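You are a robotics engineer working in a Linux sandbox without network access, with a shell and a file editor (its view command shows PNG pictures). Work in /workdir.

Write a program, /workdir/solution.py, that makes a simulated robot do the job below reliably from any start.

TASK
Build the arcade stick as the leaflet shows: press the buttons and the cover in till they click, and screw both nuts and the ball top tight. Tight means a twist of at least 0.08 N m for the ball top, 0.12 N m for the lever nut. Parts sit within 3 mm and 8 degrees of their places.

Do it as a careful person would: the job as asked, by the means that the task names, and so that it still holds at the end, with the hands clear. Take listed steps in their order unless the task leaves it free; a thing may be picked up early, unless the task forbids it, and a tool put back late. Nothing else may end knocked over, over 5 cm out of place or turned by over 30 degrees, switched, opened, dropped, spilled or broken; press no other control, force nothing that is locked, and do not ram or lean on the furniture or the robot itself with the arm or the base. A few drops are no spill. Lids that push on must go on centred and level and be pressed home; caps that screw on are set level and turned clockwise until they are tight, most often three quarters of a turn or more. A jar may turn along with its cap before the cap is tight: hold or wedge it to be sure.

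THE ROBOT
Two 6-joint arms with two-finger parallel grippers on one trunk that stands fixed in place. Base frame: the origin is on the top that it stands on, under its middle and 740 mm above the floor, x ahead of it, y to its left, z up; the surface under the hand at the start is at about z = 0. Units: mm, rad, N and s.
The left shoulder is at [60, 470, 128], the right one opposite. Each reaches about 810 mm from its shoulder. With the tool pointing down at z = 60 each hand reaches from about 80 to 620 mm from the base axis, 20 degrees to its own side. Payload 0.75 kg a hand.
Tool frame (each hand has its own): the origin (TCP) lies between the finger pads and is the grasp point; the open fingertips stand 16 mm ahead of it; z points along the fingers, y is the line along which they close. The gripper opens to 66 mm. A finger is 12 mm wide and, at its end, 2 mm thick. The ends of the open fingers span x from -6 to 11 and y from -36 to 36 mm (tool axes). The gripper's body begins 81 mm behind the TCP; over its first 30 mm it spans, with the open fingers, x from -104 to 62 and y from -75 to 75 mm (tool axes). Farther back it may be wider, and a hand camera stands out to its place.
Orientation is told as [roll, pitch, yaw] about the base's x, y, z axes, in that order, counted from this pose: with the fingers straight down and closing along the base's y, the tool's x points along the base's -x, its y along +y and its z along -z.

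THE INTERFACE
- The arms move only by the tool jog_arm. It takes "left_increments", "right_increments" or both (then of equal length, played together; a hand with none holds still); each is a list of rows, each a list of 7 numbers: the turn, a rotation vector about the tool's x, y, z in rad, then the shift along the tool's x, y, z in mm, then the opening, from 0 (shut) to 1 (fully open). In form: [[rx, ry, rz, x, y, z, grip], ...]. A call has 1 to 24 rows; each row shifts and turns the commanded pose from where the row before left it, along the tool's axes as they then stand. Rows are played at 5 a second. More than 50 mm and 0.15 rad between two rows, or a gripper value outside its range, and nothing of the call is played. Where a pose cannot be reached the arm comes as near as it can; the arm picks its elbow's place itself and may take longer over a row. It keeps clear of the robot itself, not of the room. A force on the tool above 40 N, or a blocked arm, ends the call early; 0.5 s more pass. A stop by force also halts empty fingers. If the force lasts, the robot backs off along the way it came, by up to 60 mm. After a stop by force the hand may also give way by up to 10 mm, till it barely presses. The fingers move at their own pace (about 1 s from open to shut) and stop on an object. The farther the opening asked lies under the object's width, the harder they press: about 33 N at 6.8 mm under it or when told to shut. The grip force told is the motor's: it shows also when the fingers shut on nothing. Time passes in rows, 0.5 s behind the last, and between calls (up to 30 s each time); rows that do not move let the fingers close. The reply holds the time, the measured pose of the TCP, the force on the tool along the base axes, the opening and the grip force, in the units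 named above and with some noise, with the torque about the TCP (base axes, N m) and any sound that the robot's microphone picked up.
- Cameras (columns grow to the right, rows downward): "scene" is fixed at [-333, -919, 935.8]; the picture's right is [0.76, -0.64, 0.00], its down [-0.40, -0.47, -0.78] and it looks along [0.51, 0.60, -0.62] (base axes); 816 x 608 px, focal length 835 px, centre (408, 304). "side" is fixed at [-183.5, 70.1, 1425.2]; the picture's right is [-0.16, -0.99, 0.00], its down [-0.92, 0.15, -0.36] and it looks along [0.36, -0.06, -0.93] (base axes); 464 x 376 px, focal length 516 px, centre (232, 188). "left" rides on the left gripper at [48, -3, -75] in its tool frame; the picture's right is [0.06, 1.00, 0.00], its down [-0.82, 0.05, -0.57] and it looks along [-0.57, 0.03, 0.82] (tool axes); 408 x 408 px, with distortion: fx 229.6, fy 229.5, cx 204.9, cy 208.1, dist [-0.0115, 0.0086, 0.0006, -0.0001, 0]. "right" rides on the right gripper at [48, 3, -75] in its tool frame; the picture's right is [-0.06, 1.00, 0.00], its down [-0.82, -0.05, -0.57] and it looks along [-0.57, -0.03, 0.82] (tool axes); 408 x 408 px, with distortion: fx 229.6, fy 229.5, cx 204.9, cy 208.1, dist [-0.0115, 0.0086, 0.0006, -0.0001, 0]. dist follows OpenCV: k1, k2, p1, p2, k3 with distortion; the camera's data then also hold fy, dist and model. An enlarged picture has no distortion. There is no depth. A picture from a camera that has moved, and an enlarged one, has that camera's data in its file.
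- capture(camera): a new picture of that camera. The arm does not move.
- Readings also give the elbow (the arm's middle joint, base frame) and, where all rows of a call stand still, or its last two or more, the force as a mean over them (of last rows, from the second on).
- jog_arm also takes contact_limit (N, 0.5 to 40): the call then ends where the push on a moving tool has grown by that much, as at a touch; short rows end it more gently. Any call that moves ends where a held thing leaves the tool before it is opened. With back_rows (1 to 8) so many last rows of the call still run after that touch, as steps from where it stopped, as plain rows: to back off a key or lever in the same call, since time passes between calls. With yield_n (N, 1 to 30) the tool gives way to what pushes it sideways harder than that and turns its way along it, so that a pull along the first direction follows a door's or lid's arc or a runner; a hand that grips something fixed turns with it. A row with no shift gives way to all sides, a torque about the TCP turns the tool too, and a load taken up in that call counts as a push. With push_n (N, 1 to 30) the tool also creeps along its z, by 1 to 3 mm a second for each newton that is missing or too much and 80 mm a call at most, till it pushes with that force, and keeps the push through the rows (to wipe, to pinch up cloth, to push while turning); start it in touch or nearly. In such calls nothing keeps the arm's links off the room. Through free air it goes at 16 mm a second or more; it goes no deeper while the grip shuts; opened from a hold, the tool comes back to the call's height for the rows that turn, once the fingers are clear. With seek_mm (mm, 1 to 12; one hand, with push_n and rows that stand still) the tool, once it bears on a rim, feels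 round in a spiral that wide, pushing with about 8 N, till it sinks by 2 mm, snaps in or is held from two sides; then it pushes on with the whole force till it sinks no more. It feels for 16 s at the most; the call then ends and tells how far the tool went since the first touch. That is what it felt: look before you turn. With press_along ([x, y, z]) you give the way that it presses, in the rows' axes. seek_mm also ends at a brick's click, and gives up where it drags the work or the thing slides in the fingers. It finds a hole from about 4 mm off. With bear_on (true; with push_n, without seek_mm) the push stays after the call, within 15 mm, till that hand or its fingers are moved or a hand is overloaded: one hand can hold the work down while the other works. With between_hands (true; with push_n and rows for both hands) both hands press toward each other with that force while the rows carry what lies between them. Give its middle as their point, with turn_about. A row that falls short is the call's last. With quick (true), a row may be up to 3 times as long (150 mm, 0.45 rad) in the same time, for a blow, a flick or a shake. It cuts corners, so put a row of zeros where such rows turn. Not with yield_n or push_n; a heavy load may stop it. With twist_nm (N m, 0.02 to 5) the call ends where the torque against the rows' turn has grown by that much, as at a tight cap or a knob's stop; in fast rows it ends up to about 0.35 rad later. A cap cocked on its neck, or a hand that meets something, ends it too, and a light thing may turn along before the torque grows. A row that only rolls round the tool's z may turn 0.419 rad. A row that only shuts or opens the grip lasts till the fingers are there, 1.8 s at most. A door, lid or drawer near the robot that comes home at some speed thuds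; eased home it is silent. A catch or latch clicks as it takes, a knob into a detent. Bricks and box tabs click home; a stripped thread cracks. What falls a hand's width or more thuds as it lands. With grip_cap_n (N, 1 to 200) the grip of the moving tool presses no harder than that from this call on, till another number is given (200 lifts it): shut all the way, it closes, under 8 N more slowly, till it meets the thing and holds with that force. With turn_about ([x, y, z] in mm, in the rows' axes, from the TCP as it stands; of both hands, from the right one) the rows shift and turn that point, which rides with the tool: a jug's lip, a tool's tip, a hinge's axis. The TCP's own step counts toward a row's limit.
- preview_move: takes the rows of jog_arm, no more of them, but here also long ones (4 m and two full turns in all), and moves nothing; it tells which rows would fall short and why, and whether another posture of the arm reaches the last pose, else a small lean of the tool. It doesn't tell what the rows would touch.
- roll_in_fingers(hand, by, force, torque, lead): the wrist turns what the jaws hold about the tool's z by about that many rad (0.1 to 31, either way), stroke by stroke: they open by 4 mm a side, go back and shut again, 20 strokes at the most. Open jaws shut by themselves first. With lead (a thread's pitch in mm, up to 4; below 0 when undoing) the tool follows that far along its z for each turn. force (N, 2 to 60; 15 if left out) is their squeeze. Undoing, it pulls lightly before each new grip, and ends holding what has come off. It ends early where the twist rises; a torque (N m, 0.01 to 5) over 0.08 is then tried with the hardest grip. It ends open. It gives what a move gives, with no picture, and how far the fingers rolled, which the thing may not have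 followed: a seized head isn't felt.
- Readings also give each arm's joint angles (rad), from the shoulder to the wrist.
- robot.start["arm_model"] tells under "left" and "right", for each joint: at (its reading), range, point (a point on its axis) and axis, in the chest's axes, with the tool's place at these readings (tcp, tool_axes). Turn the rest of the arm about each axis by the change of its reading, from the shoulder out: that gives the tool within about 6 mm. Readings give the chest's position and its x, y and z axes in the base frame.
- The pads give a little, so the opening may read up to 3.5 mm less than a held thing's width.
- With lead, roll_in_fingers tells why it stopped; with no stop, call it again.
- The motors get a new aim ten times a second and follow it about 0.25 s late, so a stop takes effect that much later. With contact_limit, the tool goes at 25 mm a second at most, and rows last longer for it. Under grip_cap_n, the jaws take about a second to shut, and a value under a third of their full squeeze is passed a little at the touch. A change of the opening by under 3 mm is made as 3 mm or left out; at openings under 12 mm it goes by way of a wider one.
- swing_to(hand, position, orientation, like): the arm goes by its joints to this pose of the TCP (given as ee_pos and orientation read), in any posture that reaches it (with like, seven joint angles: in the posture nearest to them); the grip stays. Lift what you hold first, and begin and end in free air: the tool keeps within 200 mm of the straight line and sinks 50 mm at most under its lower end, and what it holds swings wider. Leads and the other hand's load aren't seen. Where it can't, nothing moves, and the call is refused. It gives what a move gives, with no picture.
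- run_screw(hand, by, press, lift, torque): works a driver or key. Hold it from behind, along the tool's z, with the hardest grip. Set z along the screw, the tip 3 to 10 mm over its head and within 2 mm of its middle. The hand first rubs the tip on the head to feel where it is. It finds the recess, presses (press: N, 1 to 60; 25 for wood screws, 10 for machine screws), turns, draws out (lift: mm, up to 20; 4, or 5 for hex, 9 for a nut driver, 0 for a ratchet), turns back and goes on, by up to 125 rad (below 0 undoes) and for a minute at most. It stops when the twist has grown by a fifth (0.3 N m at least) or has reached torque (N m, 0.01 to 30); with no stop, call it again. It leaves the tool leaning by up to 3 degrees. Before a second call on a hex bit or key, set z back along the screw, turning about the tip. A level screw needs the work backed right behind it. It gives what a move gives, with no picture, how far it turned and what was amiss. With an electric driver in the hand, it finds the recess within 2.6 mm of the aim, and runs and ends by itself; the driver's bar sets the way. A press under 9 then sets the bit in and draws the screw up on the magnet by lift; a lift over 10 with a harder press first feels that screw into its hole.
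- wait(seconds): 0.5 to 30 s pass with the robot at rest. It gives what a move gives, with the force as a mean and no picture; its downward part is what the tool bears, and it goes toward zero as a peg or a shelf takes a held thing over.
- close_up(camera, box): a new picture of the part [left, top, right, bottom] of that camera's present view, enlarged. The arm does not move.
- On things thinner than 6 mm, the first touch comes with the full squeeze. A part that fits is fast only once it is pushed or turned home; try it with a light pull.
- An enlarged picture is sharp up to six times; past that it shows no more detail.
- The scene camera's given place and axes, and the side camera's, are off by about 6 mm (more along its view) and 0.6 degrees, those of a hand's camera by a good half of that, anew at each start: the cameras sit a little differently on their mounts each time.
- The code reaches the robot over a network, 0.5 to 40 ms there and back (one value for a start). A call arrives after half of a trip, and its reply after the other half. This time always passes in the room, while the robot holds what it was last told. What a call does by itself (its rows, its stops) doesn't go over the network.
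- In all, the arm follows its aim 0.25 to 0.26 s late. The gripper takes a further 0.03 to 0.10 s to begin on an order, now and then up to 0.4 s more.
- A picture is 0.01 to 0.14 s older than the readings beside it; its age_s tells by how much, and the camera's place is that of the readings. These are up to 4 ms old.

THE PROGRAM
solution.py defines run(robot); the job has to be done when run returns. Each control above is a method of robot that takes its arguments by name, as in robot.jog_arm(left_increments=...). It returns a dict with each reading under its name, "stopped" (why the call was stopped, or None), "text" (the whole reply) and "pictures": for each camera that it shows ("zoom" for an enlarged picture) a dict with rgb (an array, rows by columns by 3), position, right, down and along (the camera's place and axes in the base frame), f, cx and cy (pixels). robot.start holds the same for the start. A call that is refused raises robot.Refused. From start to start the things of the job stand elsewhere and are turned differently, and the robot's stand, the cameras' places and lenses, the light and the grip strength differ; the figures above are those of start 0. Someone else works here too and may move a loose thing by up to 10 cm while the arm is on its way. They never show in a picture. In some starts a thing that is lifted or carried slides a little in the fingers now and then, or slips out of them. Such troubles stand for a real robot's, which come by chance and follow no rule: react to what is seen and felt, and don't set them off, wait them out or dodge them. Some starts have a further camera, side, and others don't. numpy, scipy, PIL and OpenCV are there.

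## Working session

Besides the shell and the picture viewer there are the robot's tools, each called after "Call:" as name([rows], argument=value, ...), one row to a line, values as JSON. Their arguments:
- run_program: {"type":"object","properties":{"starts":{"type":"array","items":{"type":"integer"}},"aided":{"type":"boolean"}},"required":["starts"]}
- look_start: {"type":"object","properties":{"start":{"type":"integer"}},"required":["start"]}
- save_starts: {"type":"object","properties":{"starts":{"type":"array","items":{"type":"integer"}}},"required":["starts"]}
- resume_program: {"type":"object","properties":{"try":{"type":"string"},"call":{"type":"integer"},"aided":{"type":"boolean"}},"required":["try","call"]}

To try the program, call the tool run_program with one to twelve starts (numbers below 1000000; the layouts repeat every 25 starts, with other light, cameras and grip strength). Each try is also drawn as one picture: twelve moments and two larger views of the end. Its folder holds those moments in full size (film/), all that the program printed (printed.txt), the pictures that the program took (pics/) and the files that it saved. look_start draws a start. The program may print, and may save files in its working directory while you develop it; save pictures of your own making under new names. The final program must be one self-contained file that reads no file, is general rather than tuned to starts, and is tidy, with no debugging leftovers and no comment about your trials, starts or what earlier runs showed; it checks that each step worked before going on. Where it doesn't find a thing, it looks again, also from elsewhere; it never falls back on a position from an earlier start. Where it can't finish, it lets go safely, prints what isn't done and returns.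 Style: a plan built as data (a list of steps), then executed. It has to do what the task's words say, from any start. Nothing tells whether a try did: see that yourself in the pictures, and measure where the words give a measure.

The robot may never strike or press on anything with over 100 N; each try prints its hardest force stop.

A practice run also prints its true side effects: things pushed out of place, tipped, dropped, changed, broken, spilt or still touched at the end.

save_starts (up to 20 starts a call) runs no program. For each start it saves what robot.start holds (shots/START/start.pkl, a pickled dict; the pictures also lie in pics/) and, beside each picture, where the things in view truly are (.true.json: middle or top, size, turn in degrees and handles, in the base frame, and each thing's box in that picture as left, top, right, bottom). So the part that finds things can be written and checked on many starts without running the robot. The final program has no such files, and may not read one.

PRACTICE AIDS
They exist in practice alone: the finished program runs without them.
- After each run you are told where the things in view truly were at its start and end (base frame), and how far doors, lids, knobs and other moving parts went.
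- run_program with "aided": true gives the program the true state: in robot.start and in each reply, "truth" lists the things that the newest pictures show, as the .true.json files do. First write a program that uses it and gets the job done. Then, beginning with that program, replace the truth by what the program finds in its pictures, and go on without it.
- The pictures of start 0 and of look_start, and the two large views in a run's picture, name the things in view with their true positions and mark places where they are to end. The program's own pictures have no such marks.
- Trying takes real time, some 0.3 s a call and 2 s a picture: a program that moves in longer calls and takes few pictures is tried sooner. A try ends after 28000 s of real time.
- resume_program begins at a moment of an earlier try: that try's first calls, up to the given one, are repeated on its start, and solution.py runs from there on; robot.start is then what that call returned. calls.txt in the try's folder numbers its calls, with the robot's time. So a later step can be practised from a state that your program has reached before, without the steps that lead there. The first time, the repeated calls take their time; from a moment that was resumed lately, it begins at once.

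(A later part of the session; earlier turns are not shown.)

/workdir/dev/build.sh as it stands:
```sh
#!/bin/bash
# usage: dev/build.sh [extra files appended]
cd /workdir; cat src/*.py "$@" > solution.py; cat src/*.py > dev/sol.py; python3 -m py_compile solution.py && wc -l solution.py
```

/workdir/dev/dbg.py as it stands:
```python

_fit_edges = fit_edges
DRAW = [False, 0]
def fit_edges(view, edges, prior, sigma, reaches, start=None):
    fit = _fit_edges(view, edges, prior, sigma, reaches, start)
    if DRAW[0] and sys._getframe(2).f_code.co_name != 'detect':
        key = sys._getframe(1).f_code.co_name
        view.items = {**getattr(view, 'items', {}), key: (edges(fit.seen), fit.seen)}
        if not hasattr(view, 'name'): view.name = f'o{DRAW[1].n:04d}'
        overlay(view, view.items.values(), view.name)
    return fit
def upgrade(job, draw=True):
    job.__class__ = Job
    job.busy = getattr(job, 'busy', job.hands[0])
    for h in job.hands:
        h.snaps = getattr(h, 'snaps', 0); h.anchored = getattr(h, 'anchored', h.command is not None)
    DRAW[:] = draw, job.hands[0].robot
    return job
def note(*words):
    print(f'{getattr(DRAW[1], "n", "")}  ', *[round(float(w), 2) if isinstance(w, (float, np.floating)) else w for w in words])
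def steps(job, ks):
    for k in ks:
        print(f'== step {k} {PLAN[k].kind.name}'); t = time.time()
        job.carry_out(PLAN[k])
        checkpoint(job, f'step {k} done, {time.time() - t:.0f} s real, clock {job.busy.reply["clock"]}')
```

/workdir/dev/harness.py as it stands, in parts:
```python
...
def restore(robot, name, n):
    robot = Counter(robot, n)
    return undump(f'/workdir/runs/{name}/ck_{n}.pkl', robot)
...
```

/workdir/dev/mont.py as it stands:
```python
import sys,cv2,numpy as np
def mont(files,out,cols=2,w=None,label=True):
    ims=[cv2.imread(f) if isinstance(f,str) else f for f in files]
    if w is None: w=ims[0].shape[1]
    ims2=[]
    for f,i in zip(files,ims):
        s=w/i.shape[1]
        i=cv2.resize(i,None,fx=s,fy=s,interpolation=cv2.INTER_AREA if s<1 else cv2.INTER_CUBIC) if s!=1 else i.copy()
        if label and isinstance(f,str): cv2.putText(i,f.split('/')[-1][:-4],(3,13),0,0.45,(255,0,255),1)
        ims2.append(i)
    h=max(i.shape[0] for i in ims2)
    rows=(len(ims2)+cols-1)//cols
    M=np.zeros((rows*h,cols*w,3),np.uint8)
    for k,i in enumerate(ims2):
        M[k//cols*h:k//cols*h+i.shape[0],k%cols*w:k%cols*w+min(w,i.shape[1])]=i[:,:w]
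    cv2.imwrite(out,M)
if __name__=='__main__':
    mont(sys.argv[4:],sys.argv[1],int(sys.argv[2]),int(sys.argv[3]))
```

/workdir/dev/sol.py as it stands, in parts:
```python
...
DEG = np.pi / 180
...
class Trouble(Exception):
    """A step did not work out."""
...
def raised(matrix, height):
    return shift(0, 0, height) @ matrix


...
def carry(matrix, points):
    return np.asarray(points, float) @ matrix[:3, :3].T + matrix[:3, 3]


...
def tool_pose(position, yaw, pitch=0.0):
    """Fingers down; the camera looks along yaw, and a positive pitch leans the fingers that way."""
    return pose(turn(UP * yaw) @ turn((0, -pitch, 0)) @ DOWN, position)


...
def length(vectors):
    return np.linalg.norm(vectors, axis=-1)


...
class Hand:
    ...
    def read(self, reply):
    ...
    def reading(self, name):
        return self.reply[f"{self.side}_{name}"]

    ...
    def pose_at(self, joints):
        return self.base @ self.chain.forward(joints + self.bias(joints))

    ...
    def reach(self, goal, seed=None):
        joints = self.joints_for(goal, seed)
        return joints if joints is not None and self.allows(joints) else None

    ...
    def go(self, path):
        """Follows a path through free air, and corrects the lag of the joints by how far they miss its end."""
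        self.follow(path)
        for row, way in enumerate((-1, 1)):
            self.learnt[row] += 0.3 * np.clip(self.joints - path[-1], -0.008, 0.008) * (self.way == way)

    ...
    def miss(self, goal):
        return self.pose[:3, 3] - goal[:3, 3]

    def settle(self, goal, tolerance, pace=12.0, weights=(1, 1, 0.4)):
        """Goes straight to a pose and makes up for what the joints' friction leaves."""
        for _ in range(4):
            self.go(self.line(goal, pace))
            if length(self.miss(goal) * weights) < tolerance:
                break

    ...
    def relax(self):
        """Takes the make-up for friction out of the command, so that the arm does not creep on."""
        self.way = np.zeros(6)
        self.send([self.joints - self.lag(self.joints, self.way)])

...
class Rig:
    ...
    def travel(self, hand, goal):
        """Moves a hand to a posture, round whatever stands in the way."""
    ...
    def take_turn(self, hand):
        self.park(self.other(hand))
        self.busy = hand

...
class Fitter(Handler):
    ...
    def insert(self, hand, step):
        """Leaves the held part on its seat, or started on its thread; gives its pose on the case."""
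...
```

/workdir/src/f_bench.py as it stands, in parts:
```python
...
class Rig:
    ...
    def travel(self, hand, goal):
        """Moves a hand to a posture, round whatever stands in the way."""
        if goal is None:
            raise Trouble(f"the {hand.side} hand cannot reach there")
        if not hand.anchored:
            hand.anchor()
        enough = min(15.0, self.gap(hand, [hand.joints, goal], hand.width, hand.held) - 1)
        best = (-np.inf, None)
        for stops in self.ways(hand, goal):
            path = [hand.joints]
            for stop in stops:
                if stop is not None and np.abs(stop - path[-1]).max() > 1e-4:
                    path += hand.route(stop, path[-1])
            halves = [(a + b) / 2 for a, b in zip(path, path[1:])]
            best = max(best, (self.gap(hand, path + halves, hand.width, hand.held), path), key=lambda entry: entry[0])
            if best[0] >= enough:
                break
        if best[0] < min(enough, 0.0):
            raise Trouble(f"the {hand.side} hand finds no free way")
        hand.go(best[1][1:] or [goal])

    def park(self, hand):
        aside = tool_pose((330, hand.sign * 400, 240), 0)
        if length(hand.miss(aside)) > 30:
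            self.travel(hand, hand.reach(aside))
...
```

```bash
cd /workdir && ls runs/030_start0/film; python3 - <<'E'
import cv2,glob,sys
sys.path.insert(0,'dev'); from mont import mont
fs=sorted(glob.glob('runs/030_start0/film/*'))
ims=[cv2.imread(f)[150:380,140:420] for f in fs if 'png' in f or 'jpg' in f]
mont([ims[k] for k in (0,6,7,8,9,11)],'v/a.png',3,420)
E
```

```text
00_0s.png
01_21s.png
02_48s.png
03_72s.png
04_98s.png
05_131s.png
06_156s.png
07_198s.png
08_236s.png
09_280s.png
10_363s.png
11_407s.png
```

View /workdir/v/a.png

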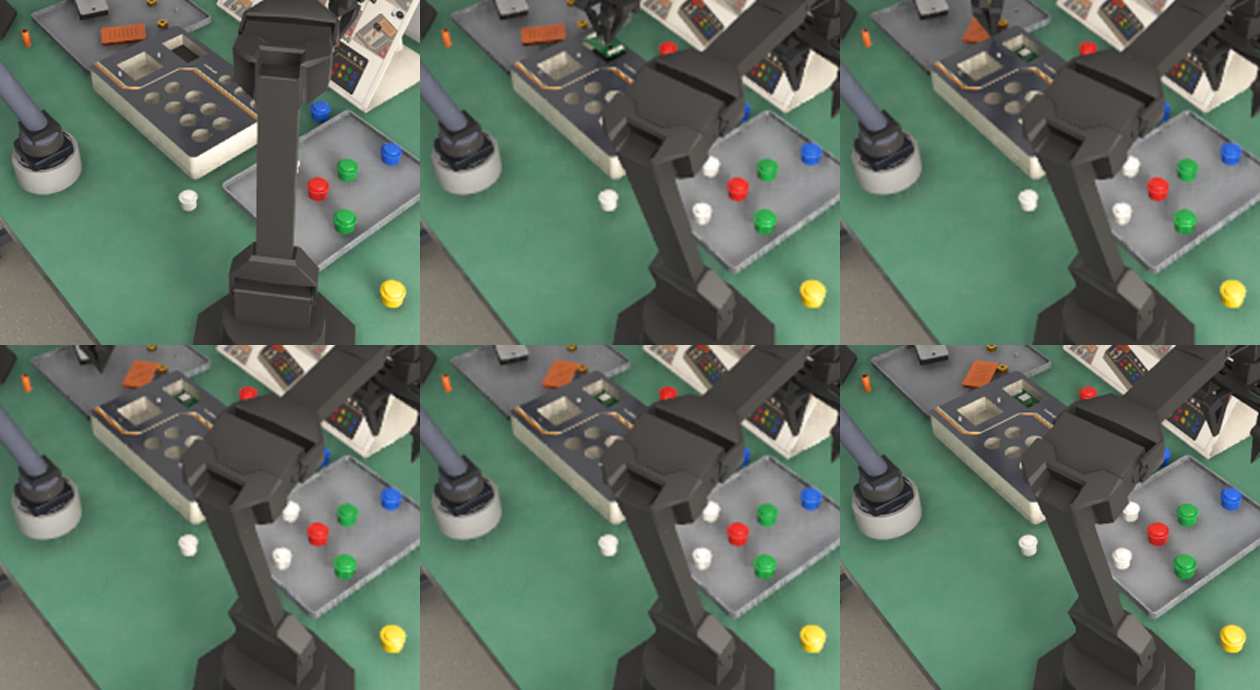

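```bash
cd /workdir && python3 - <<'E'
p='src/f_bench.py'; s=open(p).read()
s=s.replace('''        hand.go(best[1][1:] or [goal])
''','''        hand.go(best[1][1:] or [goal])
        if length(hand.miss(hand.pose_at(goal))) > 20:
            hand.anchored = False
            raise Trouble(f"the {hand.side} hand did not get where it was sent")
''')
open(p,'w').write(s)
E
cat > dev/x7.py <<'E'
def run(robot):
    job = upgrade(restore(robot, '013_start0', 84))
    steps(job, range(13, 19))
E
dev/build.sh dev/harness.py dev/dbg.py dev/x7.py
```

```text
1833 solution.py
```

Call:
resume_program(try="013_start0", call=84)

```text
start 0: the program crashed; ended at 475 s after 157 calls; force stops 0; side effects: none; picture: runs/031_start0/film.png
truly, at the start (base frame, mm): arcade stick case middle [252.0, -15.0, 29.0], turned -89.0 degrees; lever unit middle [278.0, 341.0, 39.0], turned -19.0 degrees; shaft sleeve middle [131.0, 324.0, 16.0], turned 77.0 degrees; dust disc middle [397.0, 357.0, 9.0], turned 13.0 degrees; encoder board middle [589.0, 285.0, 7.0], turned 24.0 degrees; large push button middle [284.0, -310.0, 17.0], turned -90.0 degrees; large push button middle [424.0, 29.0, 13.0], turned -159.0 degrees; large push button middle [233.0, -511.0, 13.0], turned -64.0 degrees; large push button middle [442.0, -487.0, 13.0], turned -73.0 degrees; large push button middle [270.0, -382.0, 17.0], turned -151.0 degrees; large push button middle [346.0, -310.0, 17.0], turned -90.0 degrees; large push button middle [411.0, -180.0, 13.0], turned -135.0 degrees; large push button middle [423.0, -329.0, 17.0], turned 91.0 degrees; small push button middle [124.0, -200.0, 13.0], turned 149.0 degrees; small push button middle [284.0, -248.0, 17.0], turned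 -90.0 degrees; small push button middle [211.0, -312.0, 17.0], turned -130.0 degrees
truly, at the end (base frame, mm): arcade stick case middle [255.0, -8.0, 29.0], turned -91.0 degrees; lever unit middle [230.0, 84.0, 58.0], turned 89.0 degrees; shaft sleeve middle [131.0, 324.0, 16.0], turned 77.0 degrees; dust disc middle [397.0, 357.0, 9.0], turned 13.0 degrees; encoder board middle [589.0, 285.0, 7.0], turned 24.0 degrees; large push button middle [284.0, -310.0, 17.0], turned -90.0 degrees; large push button middle [424.0, 29.0, 13.0], turned -159.0 degrees; large push button middle [233.0, -511.0, 13.0], turned -64.0 degrees; large push button middle [442.0, -487.0, 13.0], turned -73.0 degrees; large push button middle [270.0, -382.0, 17.0], turned -151.0 degrees; large push button middle [346.0, -310.0, 17.0], turned -90.0 degrees; large push button middle [411.0, -180.0, 13.0], turned -135.0 degrees; large push button middle [423.0, -329.0, 17.0], turned 91.0 degrees; small push button middle [124.0, -200.0, 13.0], turned 149.0 degrees; small push button middle [284.0, -248.0, 17.0], turned -90.0 degrees; small push button middle [211.0, -312.0, 17.0], turned -130.0 degrees
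1] 0.05 17.7
218   turns 7.31 [-4.69 -7.9  -0.47] [0.3, -11.0, 1.7] -0.03 7.2
221   twist 0.02 13.6 [ 1.07 -5.83 -0.43]
222   twist 0.0 12.8 [ 0.76 -6.04 -0.23]
Trying again: the left hand stopped in row 2 (left hand): the held thing left the tool; the commanded pose is now the measured one
227     case [-3.14  2.04  0.71] [-0.    0.   -0.26] 116 398
Trying again: the case is not where it was
230     case [-3.2   2.02  0.48] [-0.   -0.01 -0.41] 109 392
Trying again: the case is not where it was
233     case [-3.65  1.1  -0.48] [ 0.05 -0.   -1.56] 200 395
234   seated [-0.71  0.87 -0.89 -0.01  0.01 -0.  ] 195 268
236     case [ 0.16 -0.01  0.17] [ 0.04 -0.03 -0.68] 205 306
240   turns 0.0 [-7.02  2.5  -0.1 ] [-8.1, 8.7, 8.0] 0.12 13.3
Trying again: the nut is not between the fingers
Traceback (most recent call last):
  File "solution.py", line 1730, in carry_out
    (self.press if step.method == "click" else self.screw)(self.busy, step, found)
    ~~~~~~~~~~~~~~~~~~~~~~~~~~~~~~~~~~~~~~~~~~~~~~~~~~~~~~^^^^^^^^^^^^^^^^^^^^^^^^
  File "solution.py", line 1676, in screw
    raise Trouble(f"the {step.kind.name} is not between the fingers")
<run_path>.Trouble: the nut is not between the fingers

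During handling of the above exception, another exception occurred:

Traceback (most recent call last):
  File "solution.py", line 1833, in run
    steps(job, range(13, 19))
    ~~~~~^^^^^^^^^^^^^^^^^^^^
  File "solution.py", line 1829, in steps
    job.carry_out(PLAN[k])
    ~~~~~~~~~~~~~^^^^^^^^^
  File "solution.py", line 1735, in carry_out
    self.recover(self.busy)
    ~~~~~~~~~~~~^^^^^^^^^^^
  File "solution.py", line 1710, in recover
    hand.rise(50)
    ~~~~~~~~~^^^^
  File "solution.py", line 964, in rise
    self.follow(self.line(raised(self.pose, height), pace))
    ~~~~~~~~~~~^^^^^^^^^^^^^^^^^^^^^^^^^^^^^^^^^^^^^^^^^^^^
  File "solution.py", line 928, in follow
    self.send(commands)
    ~~~~~~~~~^^^^^^^^^^
  File "solution.py", line 918, in send
    self.jog(rows[first:first + 24])
    ~~~~~~~~^^^^^^^^^^^^^^^^^^^^^^^^
  File "solution.py", line 905, in jog
    raise Trouble(f"the {self.side} hand {stopped}")
<run_path>.Trouble: the left hand stopped in row 4 (left hand): the held thing left the tool; the commanded pose is now the measured one
```

```bash
cd /workdir; head -130 runs/031_start0/printed.txt | cut -c1-150
```

```text
== step 13 lever unit
84   grasp left [272.57 341.48   4.  ] 0.49 21 0.0 True
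87     raw [ 0.09 -0.02 -0.89] 278 376
87   found [273.02 341.27   3.41] [272.57 341.48   4.  ] 0.8
89     raw [-0.56 -0.07  0.19] 197 338
94   width 8.1 [ 0.74  1.61 -0.1 ] [0.9, 0.2, -0.8]
95     tipped  [-0.77 -2.1   0.56] [-1.4   0.13  0.5 ] 139 251
95     in hand [-0.26  2.05 -0.2 ] [-0.01  0.01  0.25] 158 250 w 8.1
95   held [ 2.88  0.21 56.72]
99     tipped  [-0.07 -0.01  0.07] [-0.11  0.07  0.05] 183 249
99     in hand [-0.04 -0.01 -0.06] [-0.01  0.01  0.02] 185 249 w 8.1
99   held [ 2.83  0.21 56.68]
100     case [0.02 0.   0.15] [-0.02  0.01  0.17] 195 249
102     case [ 0.02 -0.08 -0.26] [-0.02 -0.01 -0.07] 165 211
102   off [0.09 1.66 1.02]
104     case [ 0.08 -0.08  0.3 ] [ 0.01 -0.   -0.06] 168 217
104   off [-0.    0.71  0.92]
106     case [-0.1   0.18 -0.05] [-0.02 -0.02  0.05] 180 220
106   off [ 0.32 -0.3   3.71]
107   down 20.4 [-0.93  0.73 17.57] [-0.5, -0.5, 0.6]
108   down 13.6 [-0.4   0.82 10.93] [0.3, -0.2, -0.2]
109   down 6.8 [-1.27 -0.44  3.37] [0.3, -0.4, 0.1]
110   down 0.0 [-0.46 -0.54 -0.04] [-0.4, -0.5, 13.7]
114     case [-0.2  -0.16  0.16] [-0.04 -0.02 -0.07] 288 472
115   seated [ 0.6   0.01  0.25  0.01 -0.07  0.3 ] 230 326
[ck 115] step 13 done, 47 s real, clock 163.5
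== step 14 nut
115   grasp left [377.31 279.01   4.  ] 0.99 32 0.0 True
118     raw [ 0.35 -0.06 -3.31] 159 267
118   found [376.79 280.94   3.16] [377.31 279.01   4.  ] 0.85
120     raw [ 0.13 -0.68 -1.04] 177 267
122   width 18.6 [-0.84 -0.13 -0.96] [-1.1, 0.4, 4.4]
123     tipped  [ 0.19 -0.26 -0.41] [ 0.02 -1.01 -0.  ] 139 161
123     in hand [-0.14 -0.25  0.37] [ 0. -0. -0.] 136 158 w 18.6
123   held [ 2.67  0.26 19.67]
127     tipped  [ 0.2  -0.16 -0.16] [-0.44 -0.28 -0.  ] 126 150
127     in hand [-0.12 -0.02  0.03] [-0. -0.  0.] 125 150 w 17.7
127   held [ 2.59  0.25 19.64]
128     case [ 0.17  0.16 -0.49] [-0.08  0.06  0.11] 303 458
130     case [ 0.05 -0.24 -0.29] [-0.1   0.04  0.11] 219 323
130   off [-1.08  0.5   4.15]
132     case [ 0.04  0.12 -0.04] [-0.08  0.06 -0.03] 220 313
132   off [-1.3   1.18  2.39]
134     case [-0.09  0.12 -0.08] [-0.06  0.07  0.03] 227 322
134   off [ 0.2  -0.61  5.21]
135   touch [ 0.12 -0.43  3.28] [-1.7, 3.0, 5.2]
136   turned [ 0.63 -0.73  2.11] [-1.8, 3.8, 1.6]
137   pulled [-1.61  0.79  0.54] [-0.7, 0.4, -12.2]
142     case [-0.47 -0.76 -0.21] [-0.04  0.12  0.12] 383 477
143   seated [-0.35 -0.25  3.88 -0.03  0.   -0.  ] 190 268
145     case [ 0.24  0.22 -0.44] [0.13 0.07 0.11] 289 411
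149   turns 0.0 [-0.92 -0.14  0.55] [2.4, -3.4, 0.1] 0.02 17.4
150   turns 0.52 [-0.73 -0.34  1.46] [-2.6, 0.0, -1.8] 0.05 18.6
151   turns 1.04 [-0.73  0.05  0.36] [-1.5, 1.9, -0.5] 0.02 18.6
152   turns 1.57 [-0.74  0.25  0.37] [-1.0, -0.1, 0.4] 0.05 17.4
153   turns 2.09 [ 0.07 -0.54  0.44] [-0.5, -1.3, -0.7] 0.0 18.3
154   turns 2.61 [ 0.68 -0.95 -0.08] [-0.1, -3.1, 0.2] 0.02 18.6
155   turns 3.13 [-0.03 -0.25 -1.36] [-1.5, -2.0, -0.7] 0.04 18.3
156   turns 3.65 [ 0.17 -0.05 -0.95] [1.2, -5.2, -0.5] 0.0 18.8
157   turns 4.18 [-0.75  0.84 -0.63] [-1.6, 0.2, -4.8] 0.05 17.4
158   turns 4.7 [-0.16  0.54  0.28] [-0.8, -3.3, -2.0] 0.04 18.6
159   turns 5.22 [0.54 1.06 1.58] [-0.8, 1.0, 0.4] -0.08 18.3
162   twist 0.08 18.3 [-0.06  1.06  1.4 ]
163   twist 0.14 18.3 [0.25 0.96 1.48]
164   twist 0.14 18.3 [0.35 0.96 1.47]
165   twist 0.16 18.3 [0.35 0.96 1.48]
166   twist 0.23 18.3 [0.35 0.96 1.48]
167   twist 0.2 18.3 [0.35 0.87 1.59]
168   twist 0.31 18.3 [0.34 0.85 1.69]
[ck 170] step 14 done, 185 s real, clock 295.4
== step 15 nut
170   grasp left [350.67 202.47   4.  ] 1.06 32 0.0 True
173     raw [ 0.32 -0.85 -4.09] 132 267
173   found [350.86 202.98   2.99] [350.67 202.47   4.  ] 0.87
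175     raw [ 0.3  -0.34 -2.47] 189 267
177   width 18.6 [ 0.85 -0.67  0.23] [-0.2, 1.1, 5.6]
178     tipped  [ 0.91 -0.52  0.14] [-1.21  0.25 -0.  ] 136 160
178     in hand [-0.67  0.56 -0.36] [-0. -0. -0.] 142 159 w 18.6
178   held [ 3.71  0.14 20.38]
182     tipped  [ 0.21 -0.49 -0.08] [-2.44 -0.84  0.  ] 146 157
182     in hand [-0.07  0.01 -0.06] [-0.01 -0.01 -0.  ] 129 157 w 18.3
182   held [ 3.64  0.15 20.34]
183     case [-1.24  0.08 -0.4 ] [ 0.08 -0.02 -0.07] 234 406
185     case [-0.03 -0.   -0.26] [ 0.12 -0.17  0.03] 178 305
185   off [ 0.76 -0.61  4.34]
187     case [ 0.05  0.09 -0.21] [ 0.12 -0.19  0.02] 176 300
187   off [0.02 0.15 3.54]
188   touch [-0.81  0.34  3.95] [-1.1, 0.6, 13.4]
189   turned [-0.92  1.32  2.62] [-0.9, 1.1, 0.3]
190   pulled [0.11 0.01 0.3 ] [1.0, -2.1, -12.6]
195     case [-1.02 -0.57 -0.02] [-0.03 -0.01 -0.45] 257 431
196   seated [-0.47 -0.44  2.84 -0.02  0.    0.  ] 201 267
200     case [-0.66  1.14  0.13] [ 0.08 -0.04  0.51] 204 301
204   turns 0.0 [ 0.01 -0.1   0.52] [0.2, 0.3, -5.4] 0.08 18.6
205   turns 0.52 [-0.89  0.09  0.43] [0.4, -0.3, 3.3] 0.03 17.4
206   turns 1.04 [0.4 0.2 0.6] [0.5, 1.1, -5.4] 0.01 18.6
207   turns 1.57 [-2.1   0.68  0.88] [-2.4, 3.9, 0.9] 0.05 18.0
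208   turns 2.09 [-2.01  0.68  1.28] [-2.1, 4.5, -0.5] 0.05 17.7
209   turns 2.61 [-0.63  0.48  1.26] [-3.3, 6.1, 1.1] 0.01 18.8
210   turns 3.13 [-3.34  1.45  0.85] [-6.8, 11.6, 7.8] 0.08 17.4
211   turns 3.65 [-1.96  0.75  1.83] [-8.5, 12.8, 9.8] 0.04 17.4
212   turns 4.18 [-1.16  0.35  1.23] [-7.4, 12.4, 8.2] 0.06 17.4
213   turns 4.7 [-0.66  0.14  0.22] [-8.1, 11.0, 0.9] 0.06 17.4
214   turns 5.22 [-0.06 -0.44  0.73] [-6.6, 12.7, 6.6] 0.04 17.7
215   turns 5.74 [ 0.64 -0.75  0.02] [-6.4, 8.1, 8.4] 0.08 17.4
216   turns 6.26 [-0.16 -0.56 -0.78] [-6.6, 8.7, 9.5] 0.12 17.7
217   turns 6.79 [ 0.35 -0.66 -1.09] [-6.4, 8.6, 11.1] 0.05 17.7
218   turns 7.31 [-4.69 -7.9  -0.47] [0.3, -11.0, 1.7] -0.03 7.2
221   twist 0.02 13.6 [ 1.07 -5.83 -0.43]
222   twist 0.0 12.8 [ 0.76 -6.04 -0.23]
Trying again: the left hand stopped in row 2 (left hand): the held thing left the tool; the commanded pose is now the measured one
227     case [-3.14  2.04  0.71] [-0.    0.   -0.26] 116 398
Trying again: the case is not where it was
230     case [-3.2   2.02  0.48] [-0.   -0.01 -0.41] 109 392
Trying again: the case is not where it was
233     case [-3.65  1.1  -0.48] [ 0.05 -0.   -1.56] 200 395
234   seated [-0.71  0.87 -0.89 -0.01  0.01 -0.  ] 195 268
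236     case [ 0.16 -0.01  0.17] [ 0.04 -0.03 -0.68] 205 306
240   turns 0.0 [-7.02  2.5  -0.1 ] [-8.1, 8.7, 8.0] 0.12 13.3
Trying again: the nut is not between the fingers
Traceback (most recent call last):
  File "solution.py", line 1730, in carry_out
    (self.press if step.method == "click" else self.screw)(self.busy, step, found)
    ~~~~~~~~~~~~~~~~~~~~~~~~~~~~~~~~~~~~~~~~~~~~~~~~~~~~~~^^^^^^^^^^^^^^^^^^^^^^^^
  File "solution.py", line 1676, in screw
    raise Trouble(f"the {step.kind.name} is not between the fingers")
<run_path>.Trouble: the nut is not between the fingers

During handling of the above exception, another exception occurred:
```

```bash
cd /workdir && grep -E "^\[[^]]*\] (14[4-9]|15[0-3]|19[6-9]|20[0-9]|21[0-9]) " runs/031_start0/trace.txt | cut -c1-190; python3 dev/mont.py v/a.png 2 600 runs/031_start0/o0145.jpg runs/031_start0/o0200.jpg runs/031_start0/o0227.jpg runs/031_start0/o0236.jpg
```

```text
[0.6+3.3s c=207.6] 144 jog_arm left rows=14 p=[261.1, 71.6, 96.3] F=[0.7, -0.4, 1.4] w=26.7 g=0.1 stop=None ["left joints allow a turn about the tool's z of: [4.887, -1.047]"]
[0.0+0.6s c=None] 145 capture {'camera': 'left'}
[0.1+1.3s c=209.3] 146 jog_arm left rows=6 p=[261.5, 71.6, 90.3] F=[1.7, -0.6, 1.9] w=26.7 g=0.0 stop=None ["left joints allow a turn about the tool's z of: [4.887, -1.047]"]
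[0.0+1.4s c=211.2] 147 jog_arm left rows=7 p=[261.1, 71.9, 73.3] F=[0.2, -0.7, 2.1] w=26.7 g=0.1 stop=None ["left joints allow a turn about the tool's z of: [4.887, -1.047]"]
[0.0+0.6s c=212.0] 148 jog_arm left rows=1 p=[261.2, 71.9, 73.1] F=[0.3, -0.2, 0.0] w=26.7 g=0.0 stop=None ["left joints allow a turn about the tool's z of: [4.887, -1.047]"]
[0.0+7.8s c=217.5] 149 jog_arm left rows=18 p=[260.1, 71.0, 73.0] F=[2.4, -3.4, 0.1] w=17.4 g=33.1 stop=None ["left joints allow a turn about the tool's z of: [3.316, -2.618]"]
[0.0+8.7s c=224.0] 150 jog_arm left rows=21 p=[260.3, 70.8, 73.9] F=[-2.6, 0.0, -1.8] w=18.6 g=32.8 stop=None ["left joints allow a turn about the tool's z of: [3.316, -2.618]"]
[0.0+8.6s c=230.3] 151 jog_arm left rows=21 p=[260.3, 71.2, 72.8] F=[-1.5, 1.9, -0.5] w=18.6 g=33.3 stop=None ["left joints allow a turn about the tool's z of: [3.316, -2.618]"]
[0.0+9.3s c=236.8] 152 jog_arm left rows=21 p=[260.3, 71.4, 72.8] F=[-1.0, -0.1, 0.4] w=17.4 g=33.5 stop=None ["left joints allow a turn about the tool's z of: [3.316, -2.618]"]
[0.0+7.8s c=243.1] 153 jog_arm left rows=21 p=[261.1, 70.6, 72.9] F=[-0.5, -1.3, -0.7] w=18.3 g=32.9 stop=None ["left joints allow a turn about the tool's z of: [3.316, -2.618]"]
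[0.1+0.4s c=None] 196 close_up {'camera': 'left', 'box': [84, 10, 324, 250]}
[0.7+4.2s c=338.1] 197 jog_arm left rows=24 p=[180.5, 70.1, 101.6] F=[1.2, -0.9, 0.7] w=26.7 g=0.0 stop=None ["left joints allow a turn about the tool's z of: [2.793, -3.316]"]
[0.0+4.0s c=343.4] 198 jog_arm left rows=24 p=[180.5, 71.8, 95.2] F=[0.3, -0.6, 1.2] w=26.7 g=0.1 stop=None ["left joints allow a turn about the tool's z of: [5.411, -0.698]"]
[0.0+1.1s c=344.8] 199 jog_arm left rows=4 p=[180.4, 71.8, 93.9] F=[-1.2, 1.7, 0.0] w=26.7 g=0.0 stop=None ["left joints allow a turn about the tool's z of: [5.585, -0.349]"]
[0.0+0.4s c=None] 200 capture {'camera': 'left'}
[0.1+1.3s c=346.5] 201 jog_arm left rows=6 p=[180.0, 71.9, 89.7] F=[0.7, -0.6, 2.2] w=26.7 g=0.1 stop=None ["left joints allow a turn about the tool's z of: [5.585, -0.349]"]
[0.0+1.4s c=348.4] 202 jog_arm left rows=7 p=[180.6, 72.2, 73.6] F=[0.8, -0.7, 1.4] w=26.7 g=0.1 stop=None ["left joints allow a turn about the tool's z of: [5.585, -0.349]"]
[0.0+0.6s c=349.1] 203 jog_arm left rows=1 p=[181.3, 71.7, 73.5] F=[0.8, -2.1, 0.3] w=26.7 g=0.0 stop=None ["left joints allow a turn about the tool's z of: [5.585, -0.349]"]
[0.0+10.3s c=355.1] 204 jog_arm left rows=18 p=[180.7, 71.6, 73.1] F=[0.2, 0.3, -5.4] w=18.6 g=32.6 stop=None ["left joints allow a turn about the tool's z of: [4.014, -1.92]"]
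[0.0+10.3s c=361.4] 205 jog_arm left rows=21 p=[179.8, 71.8, 73.0] F=[0.4, -0.3, 3.3] w=17.4 g=33.1 stop=None ["left joints allow a turn about the tool's z of: [4.014, -1.92]"]
[0.0+8.7s c=367.7] 206 jog_arm left rows=21 p=[181.1, 71.9, 73.2] F=[0.5, 1.1, -5.4] w=18.6 g=33.1 stop=None ["left joints allow a turn about the tool's z of: [4.014, -1.92]"]
[0.0+10.5s c=374.4] 207 jog_arm left rows=21 p=[178.6, 72.4, 73.4] F=[-2.4, 3.9, 0.9] w=18.0 g=33.2 stop=None ["left joints allow a turn about the tool's z of: [4.014, -1.92]"]
[0.0+8.0s c=380.7] 208 jog_arm left rows=21 p=[178.7, 72.4, 73.8] F=[-2.1, 4.5, -0.5] w=17.7 g=33.7 stop=None ["left joints allow a turn about the tool's z of: [4.014, -1.92]"]
[0.0+9.3s c=387.8] 209 jog_arm left rows=21 p=[180.1, 72.2, 73.8] F=[-3.3, 6.1, 1.1] w=18.8 g=32.9 stop=None ["left joints allow a turn about the tool's z of: [4.014, -1.92]"]
[0.0+9.1s c=394.3] 210 jog_arm left rows=22 p=[177.4, 73.2, 73.3] F=[-6.8, 11.6, 7.8] w=17.4 g=33.8 stop=None ["left joints allow a turn about the tool's z of: [4.014, -1.92]"]
[0.0+10.6s c=400.6] 211 jog_arm left rows=21 p=[178.8, 72.5, 74.3] F=[-8.5, 12.8, 9.8] w=17.4 g=33.0 stop=None ["left joints allow a turn about the tool's z of: [4.014, -1.92]"]
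[0.0+8.9s c=406.5] 212 jog_arm left rows=22 p=[179.6, 72.1, 73.7] F=[-7.4, 12.4, 8.2] w=17.4 g=33.1 stop=None ["left joints allow a turn about the tool's z of: [4.014, -1.92]"]
[0.0+9.9s c=412.2] 213 jog_arm left rows=21 p=[180.1, 71.9, 72.7] F=[-8.1, 11.0, 0.9] w=17.4 g=33.1 stop=None ["left joints allow a turn about the tool's z of: [4.014, -1.92]"]
[0.0+10.4s c=418.4] 214 jog_arm left rows=21 p=[180.7, 71.3, 73.2] F=[-6.6, 12.7, 6.6] w=17.7 g=32.4 stop=None ["left joints allow a turn about the tool's z of: [4.014, -1.92]"]
[0.0+10.9s c=424.4] 215 jog_arm left rows=21 p=[181.4, 71.0, 72.5] F=[-6.4, 8.1, 8.4] w=17.4 g=33.2 stop=None ["left joints allow a turn about the tool's z of: [4.014, -1.92]"]
[0.0+12.8s c=431.2] 216 jog_arm left rows=22 p=[180.6, 71.2, 71.7] F=[-6.6, 8.7, 9.5] w=17.7 g=32.9 stop=None ["left joints allow a turn about the tool's z of: [4.014, -1.92]"]
[0.0+14.4s c=437.9] 217 jog_arm left rows=21 p=[181.1, 71.1, 71.4] F=[-6.4, 8.6, 11.1] w=17.7 g=33.1 stop=None ["left joints allow a turn about the tool's z of: [4.014, -1.92]"]
[0.0+12.1s c=444.1] 218 jog_arm left rows=21 p=[175.9, 63.9, 72.1] F=[0.3, -11.0, 1.7] w=7.2 g=32.8 stop=stopped in row 20 (left hand): the torque grew by the amount asked; the commanded pos
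[0.0+2.9s c=446.1] 219 jog_arm left rows=3 p=[181.6, 66.0, 71.9] F=[1.4, -7.9, -0.1] w=14.5 g=33.0 stop=None ["left joints allow a turn about the tool's z of: [5.76, -0.349]"]
```

View /workdir/v/a.png

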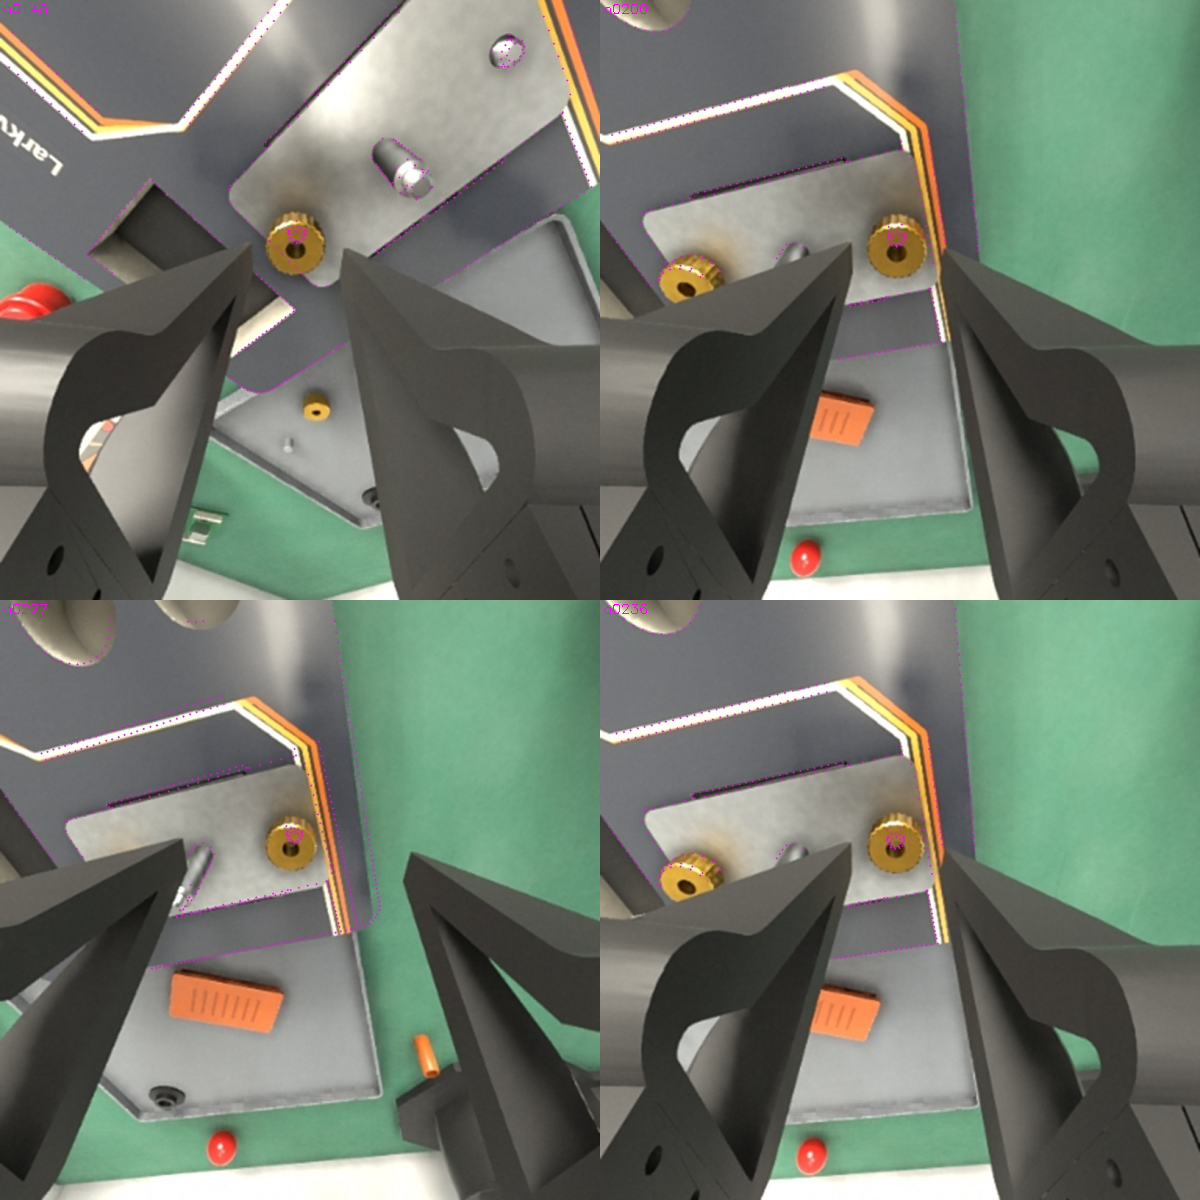

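```bash
cd /workdir && cat > dev/x7.py <<'E'
def run(robot):
    job = upgrade(restore(robot, '013_start0', 84))
    hand = job.hands[0]; robot = hand.robot
    job.take_turn(hand); hand.grip = 26 / 66
    tool = tool_pose((186, 77, 110), 90 * DEG)
    job.travel(hand, hand.reach(raised(tool, 15))); hand.settle(tool, 1.3, 5.0); hand.relax()
    p = np.array([3.4, 0, 0]); mid = lambda: carry(hand.pose, p)
    m0 = mid()
    for name in ('about', 'quick'):
        for k in range(6):
            a = 0.41 * (1 if k % 2 == 0 else -1)
            try:
                c = hand.reply['clock']
                if name == 'about':
                    r = robot.jog_arm(left_increments=[[0, 0, a, 0, 0, 0, hand.grip]] * 4, turn_about=p.tolist(), twist_nm=0.08)
                else:
                    r = robot.jog_arm(left_increments=[[0, 0, a, 3.4 * (1 - np.cos(a)), -3.4 * np.sin(a), 0, hand.grip]] * 4, quick=True, twist_nm=0.08)
                hand.read(r); print(name, r['clock'] - c, mid() - m0, hand.joints[5], r['stopped'], hand.reading('force'))
            except robot.Refused as e:
                print(name, 'refused', e); break
E
dev/build.sh dev/harness.py dev/dbg.py dev/x7.py
```

```text
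1850 solution.py
```

Call:
resume_program(try="013_start0", call=84)

```text
start 0: the program ran to its end; ended at 151 s after 18 calls; force stops 0; side effects: none; picture: runs/032_start0/film.png
truly, at the start (base frame, mm): arcade stick case middle [252.0, -15.0, 29.0], turned -89.0 degrees; lever unit middle [278.0, 341.0, 39.0], turned -19.0 degrees; shaft sleeve middle [131.0, 324.0, 16.0], turned 77.0 degrees; dust disc middle [397.0, 357.0, 9.0], turned 13.0 degrees; encoder board middle [589.0, 285.0, 7.0], turned 24.0 degrees; large push button middle [284.0, -310.0, 17.0], turned -90.0 degrees; large push button middle [424.0, 29.0, 13.0], turned -159.0 degrees; large push button middle [233.0, -511.0, 13.0], turned -64.0 degrees; large push button middle [442.0, -487.0, 13.0], turned -73.0 degrees; large push button middle [270.0, -382.0, 17.0], turned -151.0 degrees; large push button middle [346.0, -310.0, 17.0], turned -90.0 degrees; large push button middle [411.0, -180.0, 13.0], turned -135.0 degrees; large push button middle [423.0, -329.0, 17.0], turned 91.0 degrees; small push button middle [124.0, -200.0, 13.0], turned 149.0 degrees; small push button middle [284.0, -248.0, 17.0], turned -90.0 degrees; small push button middle [211.0, -312.0, 17.0], turned -130.0 degrees
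truly, at the end (base frame, mm): arcade stick case middle [252.0, -15.0, 29.0], turned -89.0 degrees; lever unit middle [278.0, 341.0, 39.0], turned -19.0 degrees; shaft sleeve middle [131.0, 324.0, 16.0], turned 77.0 degrees; dust disc middle [397.0, 357.0, 9.0], turned 13.0 degrees; encoder board middle [589.0, 285.0, 7.0], turned 24.0 degrees; large push button middle [284.0, -310.0, 17.0], turned -90.0 degrees; large push button middle [424.0, 29.0, 13.0], turned -159.0 degrees; large push button middle [233.0, -511.0, 13.0], turned -64.0 degrees; large push button middle [442.0, -487.0, 13.0], turned -73.0 degrees; large push button middle [270.0, -382.0, 17.0], turned -151.0 degrees; large push button middle [346.0, -310.0, 17.0], turned -90.0 degrees; large push button middle [411.0, -180.0, 13.0], turned -135.0 degrees; large push button middle [423.0, -329.0, 17.0], turned 91.0 degrees; small push button middle [124.0, -200.0, 13.0], turned 149.0 degrees; small push button middle [284.0, -248.0, 17.0], turned -90.0 degrees; small push button middle [211.0, -312.0, 17.0], turned -130.0 degrees
about 1.3000000000000114 [-0.19  1.45  3.72] 1.2512455614429505 None [-1.7, 3.5, -0.6]
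about 1.5 [ 1.19 -0.6   0.39] 2.885101900660786 None [1.0, -1.2, 0.0]
about 1.299999999999983 [-1.29  1.33  3.56] 1.250010099406846 None [-1.3, 3.7, -1.0]
about 1.3000000000000114 [1.56 0.01 0.38] 2.878999091033531 None [1.9, -3.4, 0.6]
about 1.4000000000000057 [-0.3   1.35  4.14] 1.247135946358861 None [-1.2, 2.8, -0.4]
about 1.4000000000000057 [ 2.48 -1.77  2.37] 2.8762480761229434 None [0.2, -0.5, 1.3]
quick 1.299999999999983 [-0.89  1.03  4.27] 1.2523415848450046 None [-1.7, 4.3, -0.8]
quick 1.3000000000000114 [ 2.38 -2.27  2.58] 2.8751568749780687 None [0.4, -0.9, 0.4]
quick 1.4000000000000057 [-0.41  1.45  4.16] 1.2436811691199057 None [-0.8, 4.0, -2.3]
quick 1.299999999999983 [ 1.07 -1.08  1.19] 2.8763807543115703 None [1.3, -3.2, 1.2]
quick 1.3000000000000114 [-1.55 -0.07  4.94] 1.2606475489426872 None [-1.1, 4.9, -0.6]
quick 1.4000000000000057 [ 1.28 -2.36  2.78] 2.8734594209464497 None [0.7, -1.6, 0.6]
```

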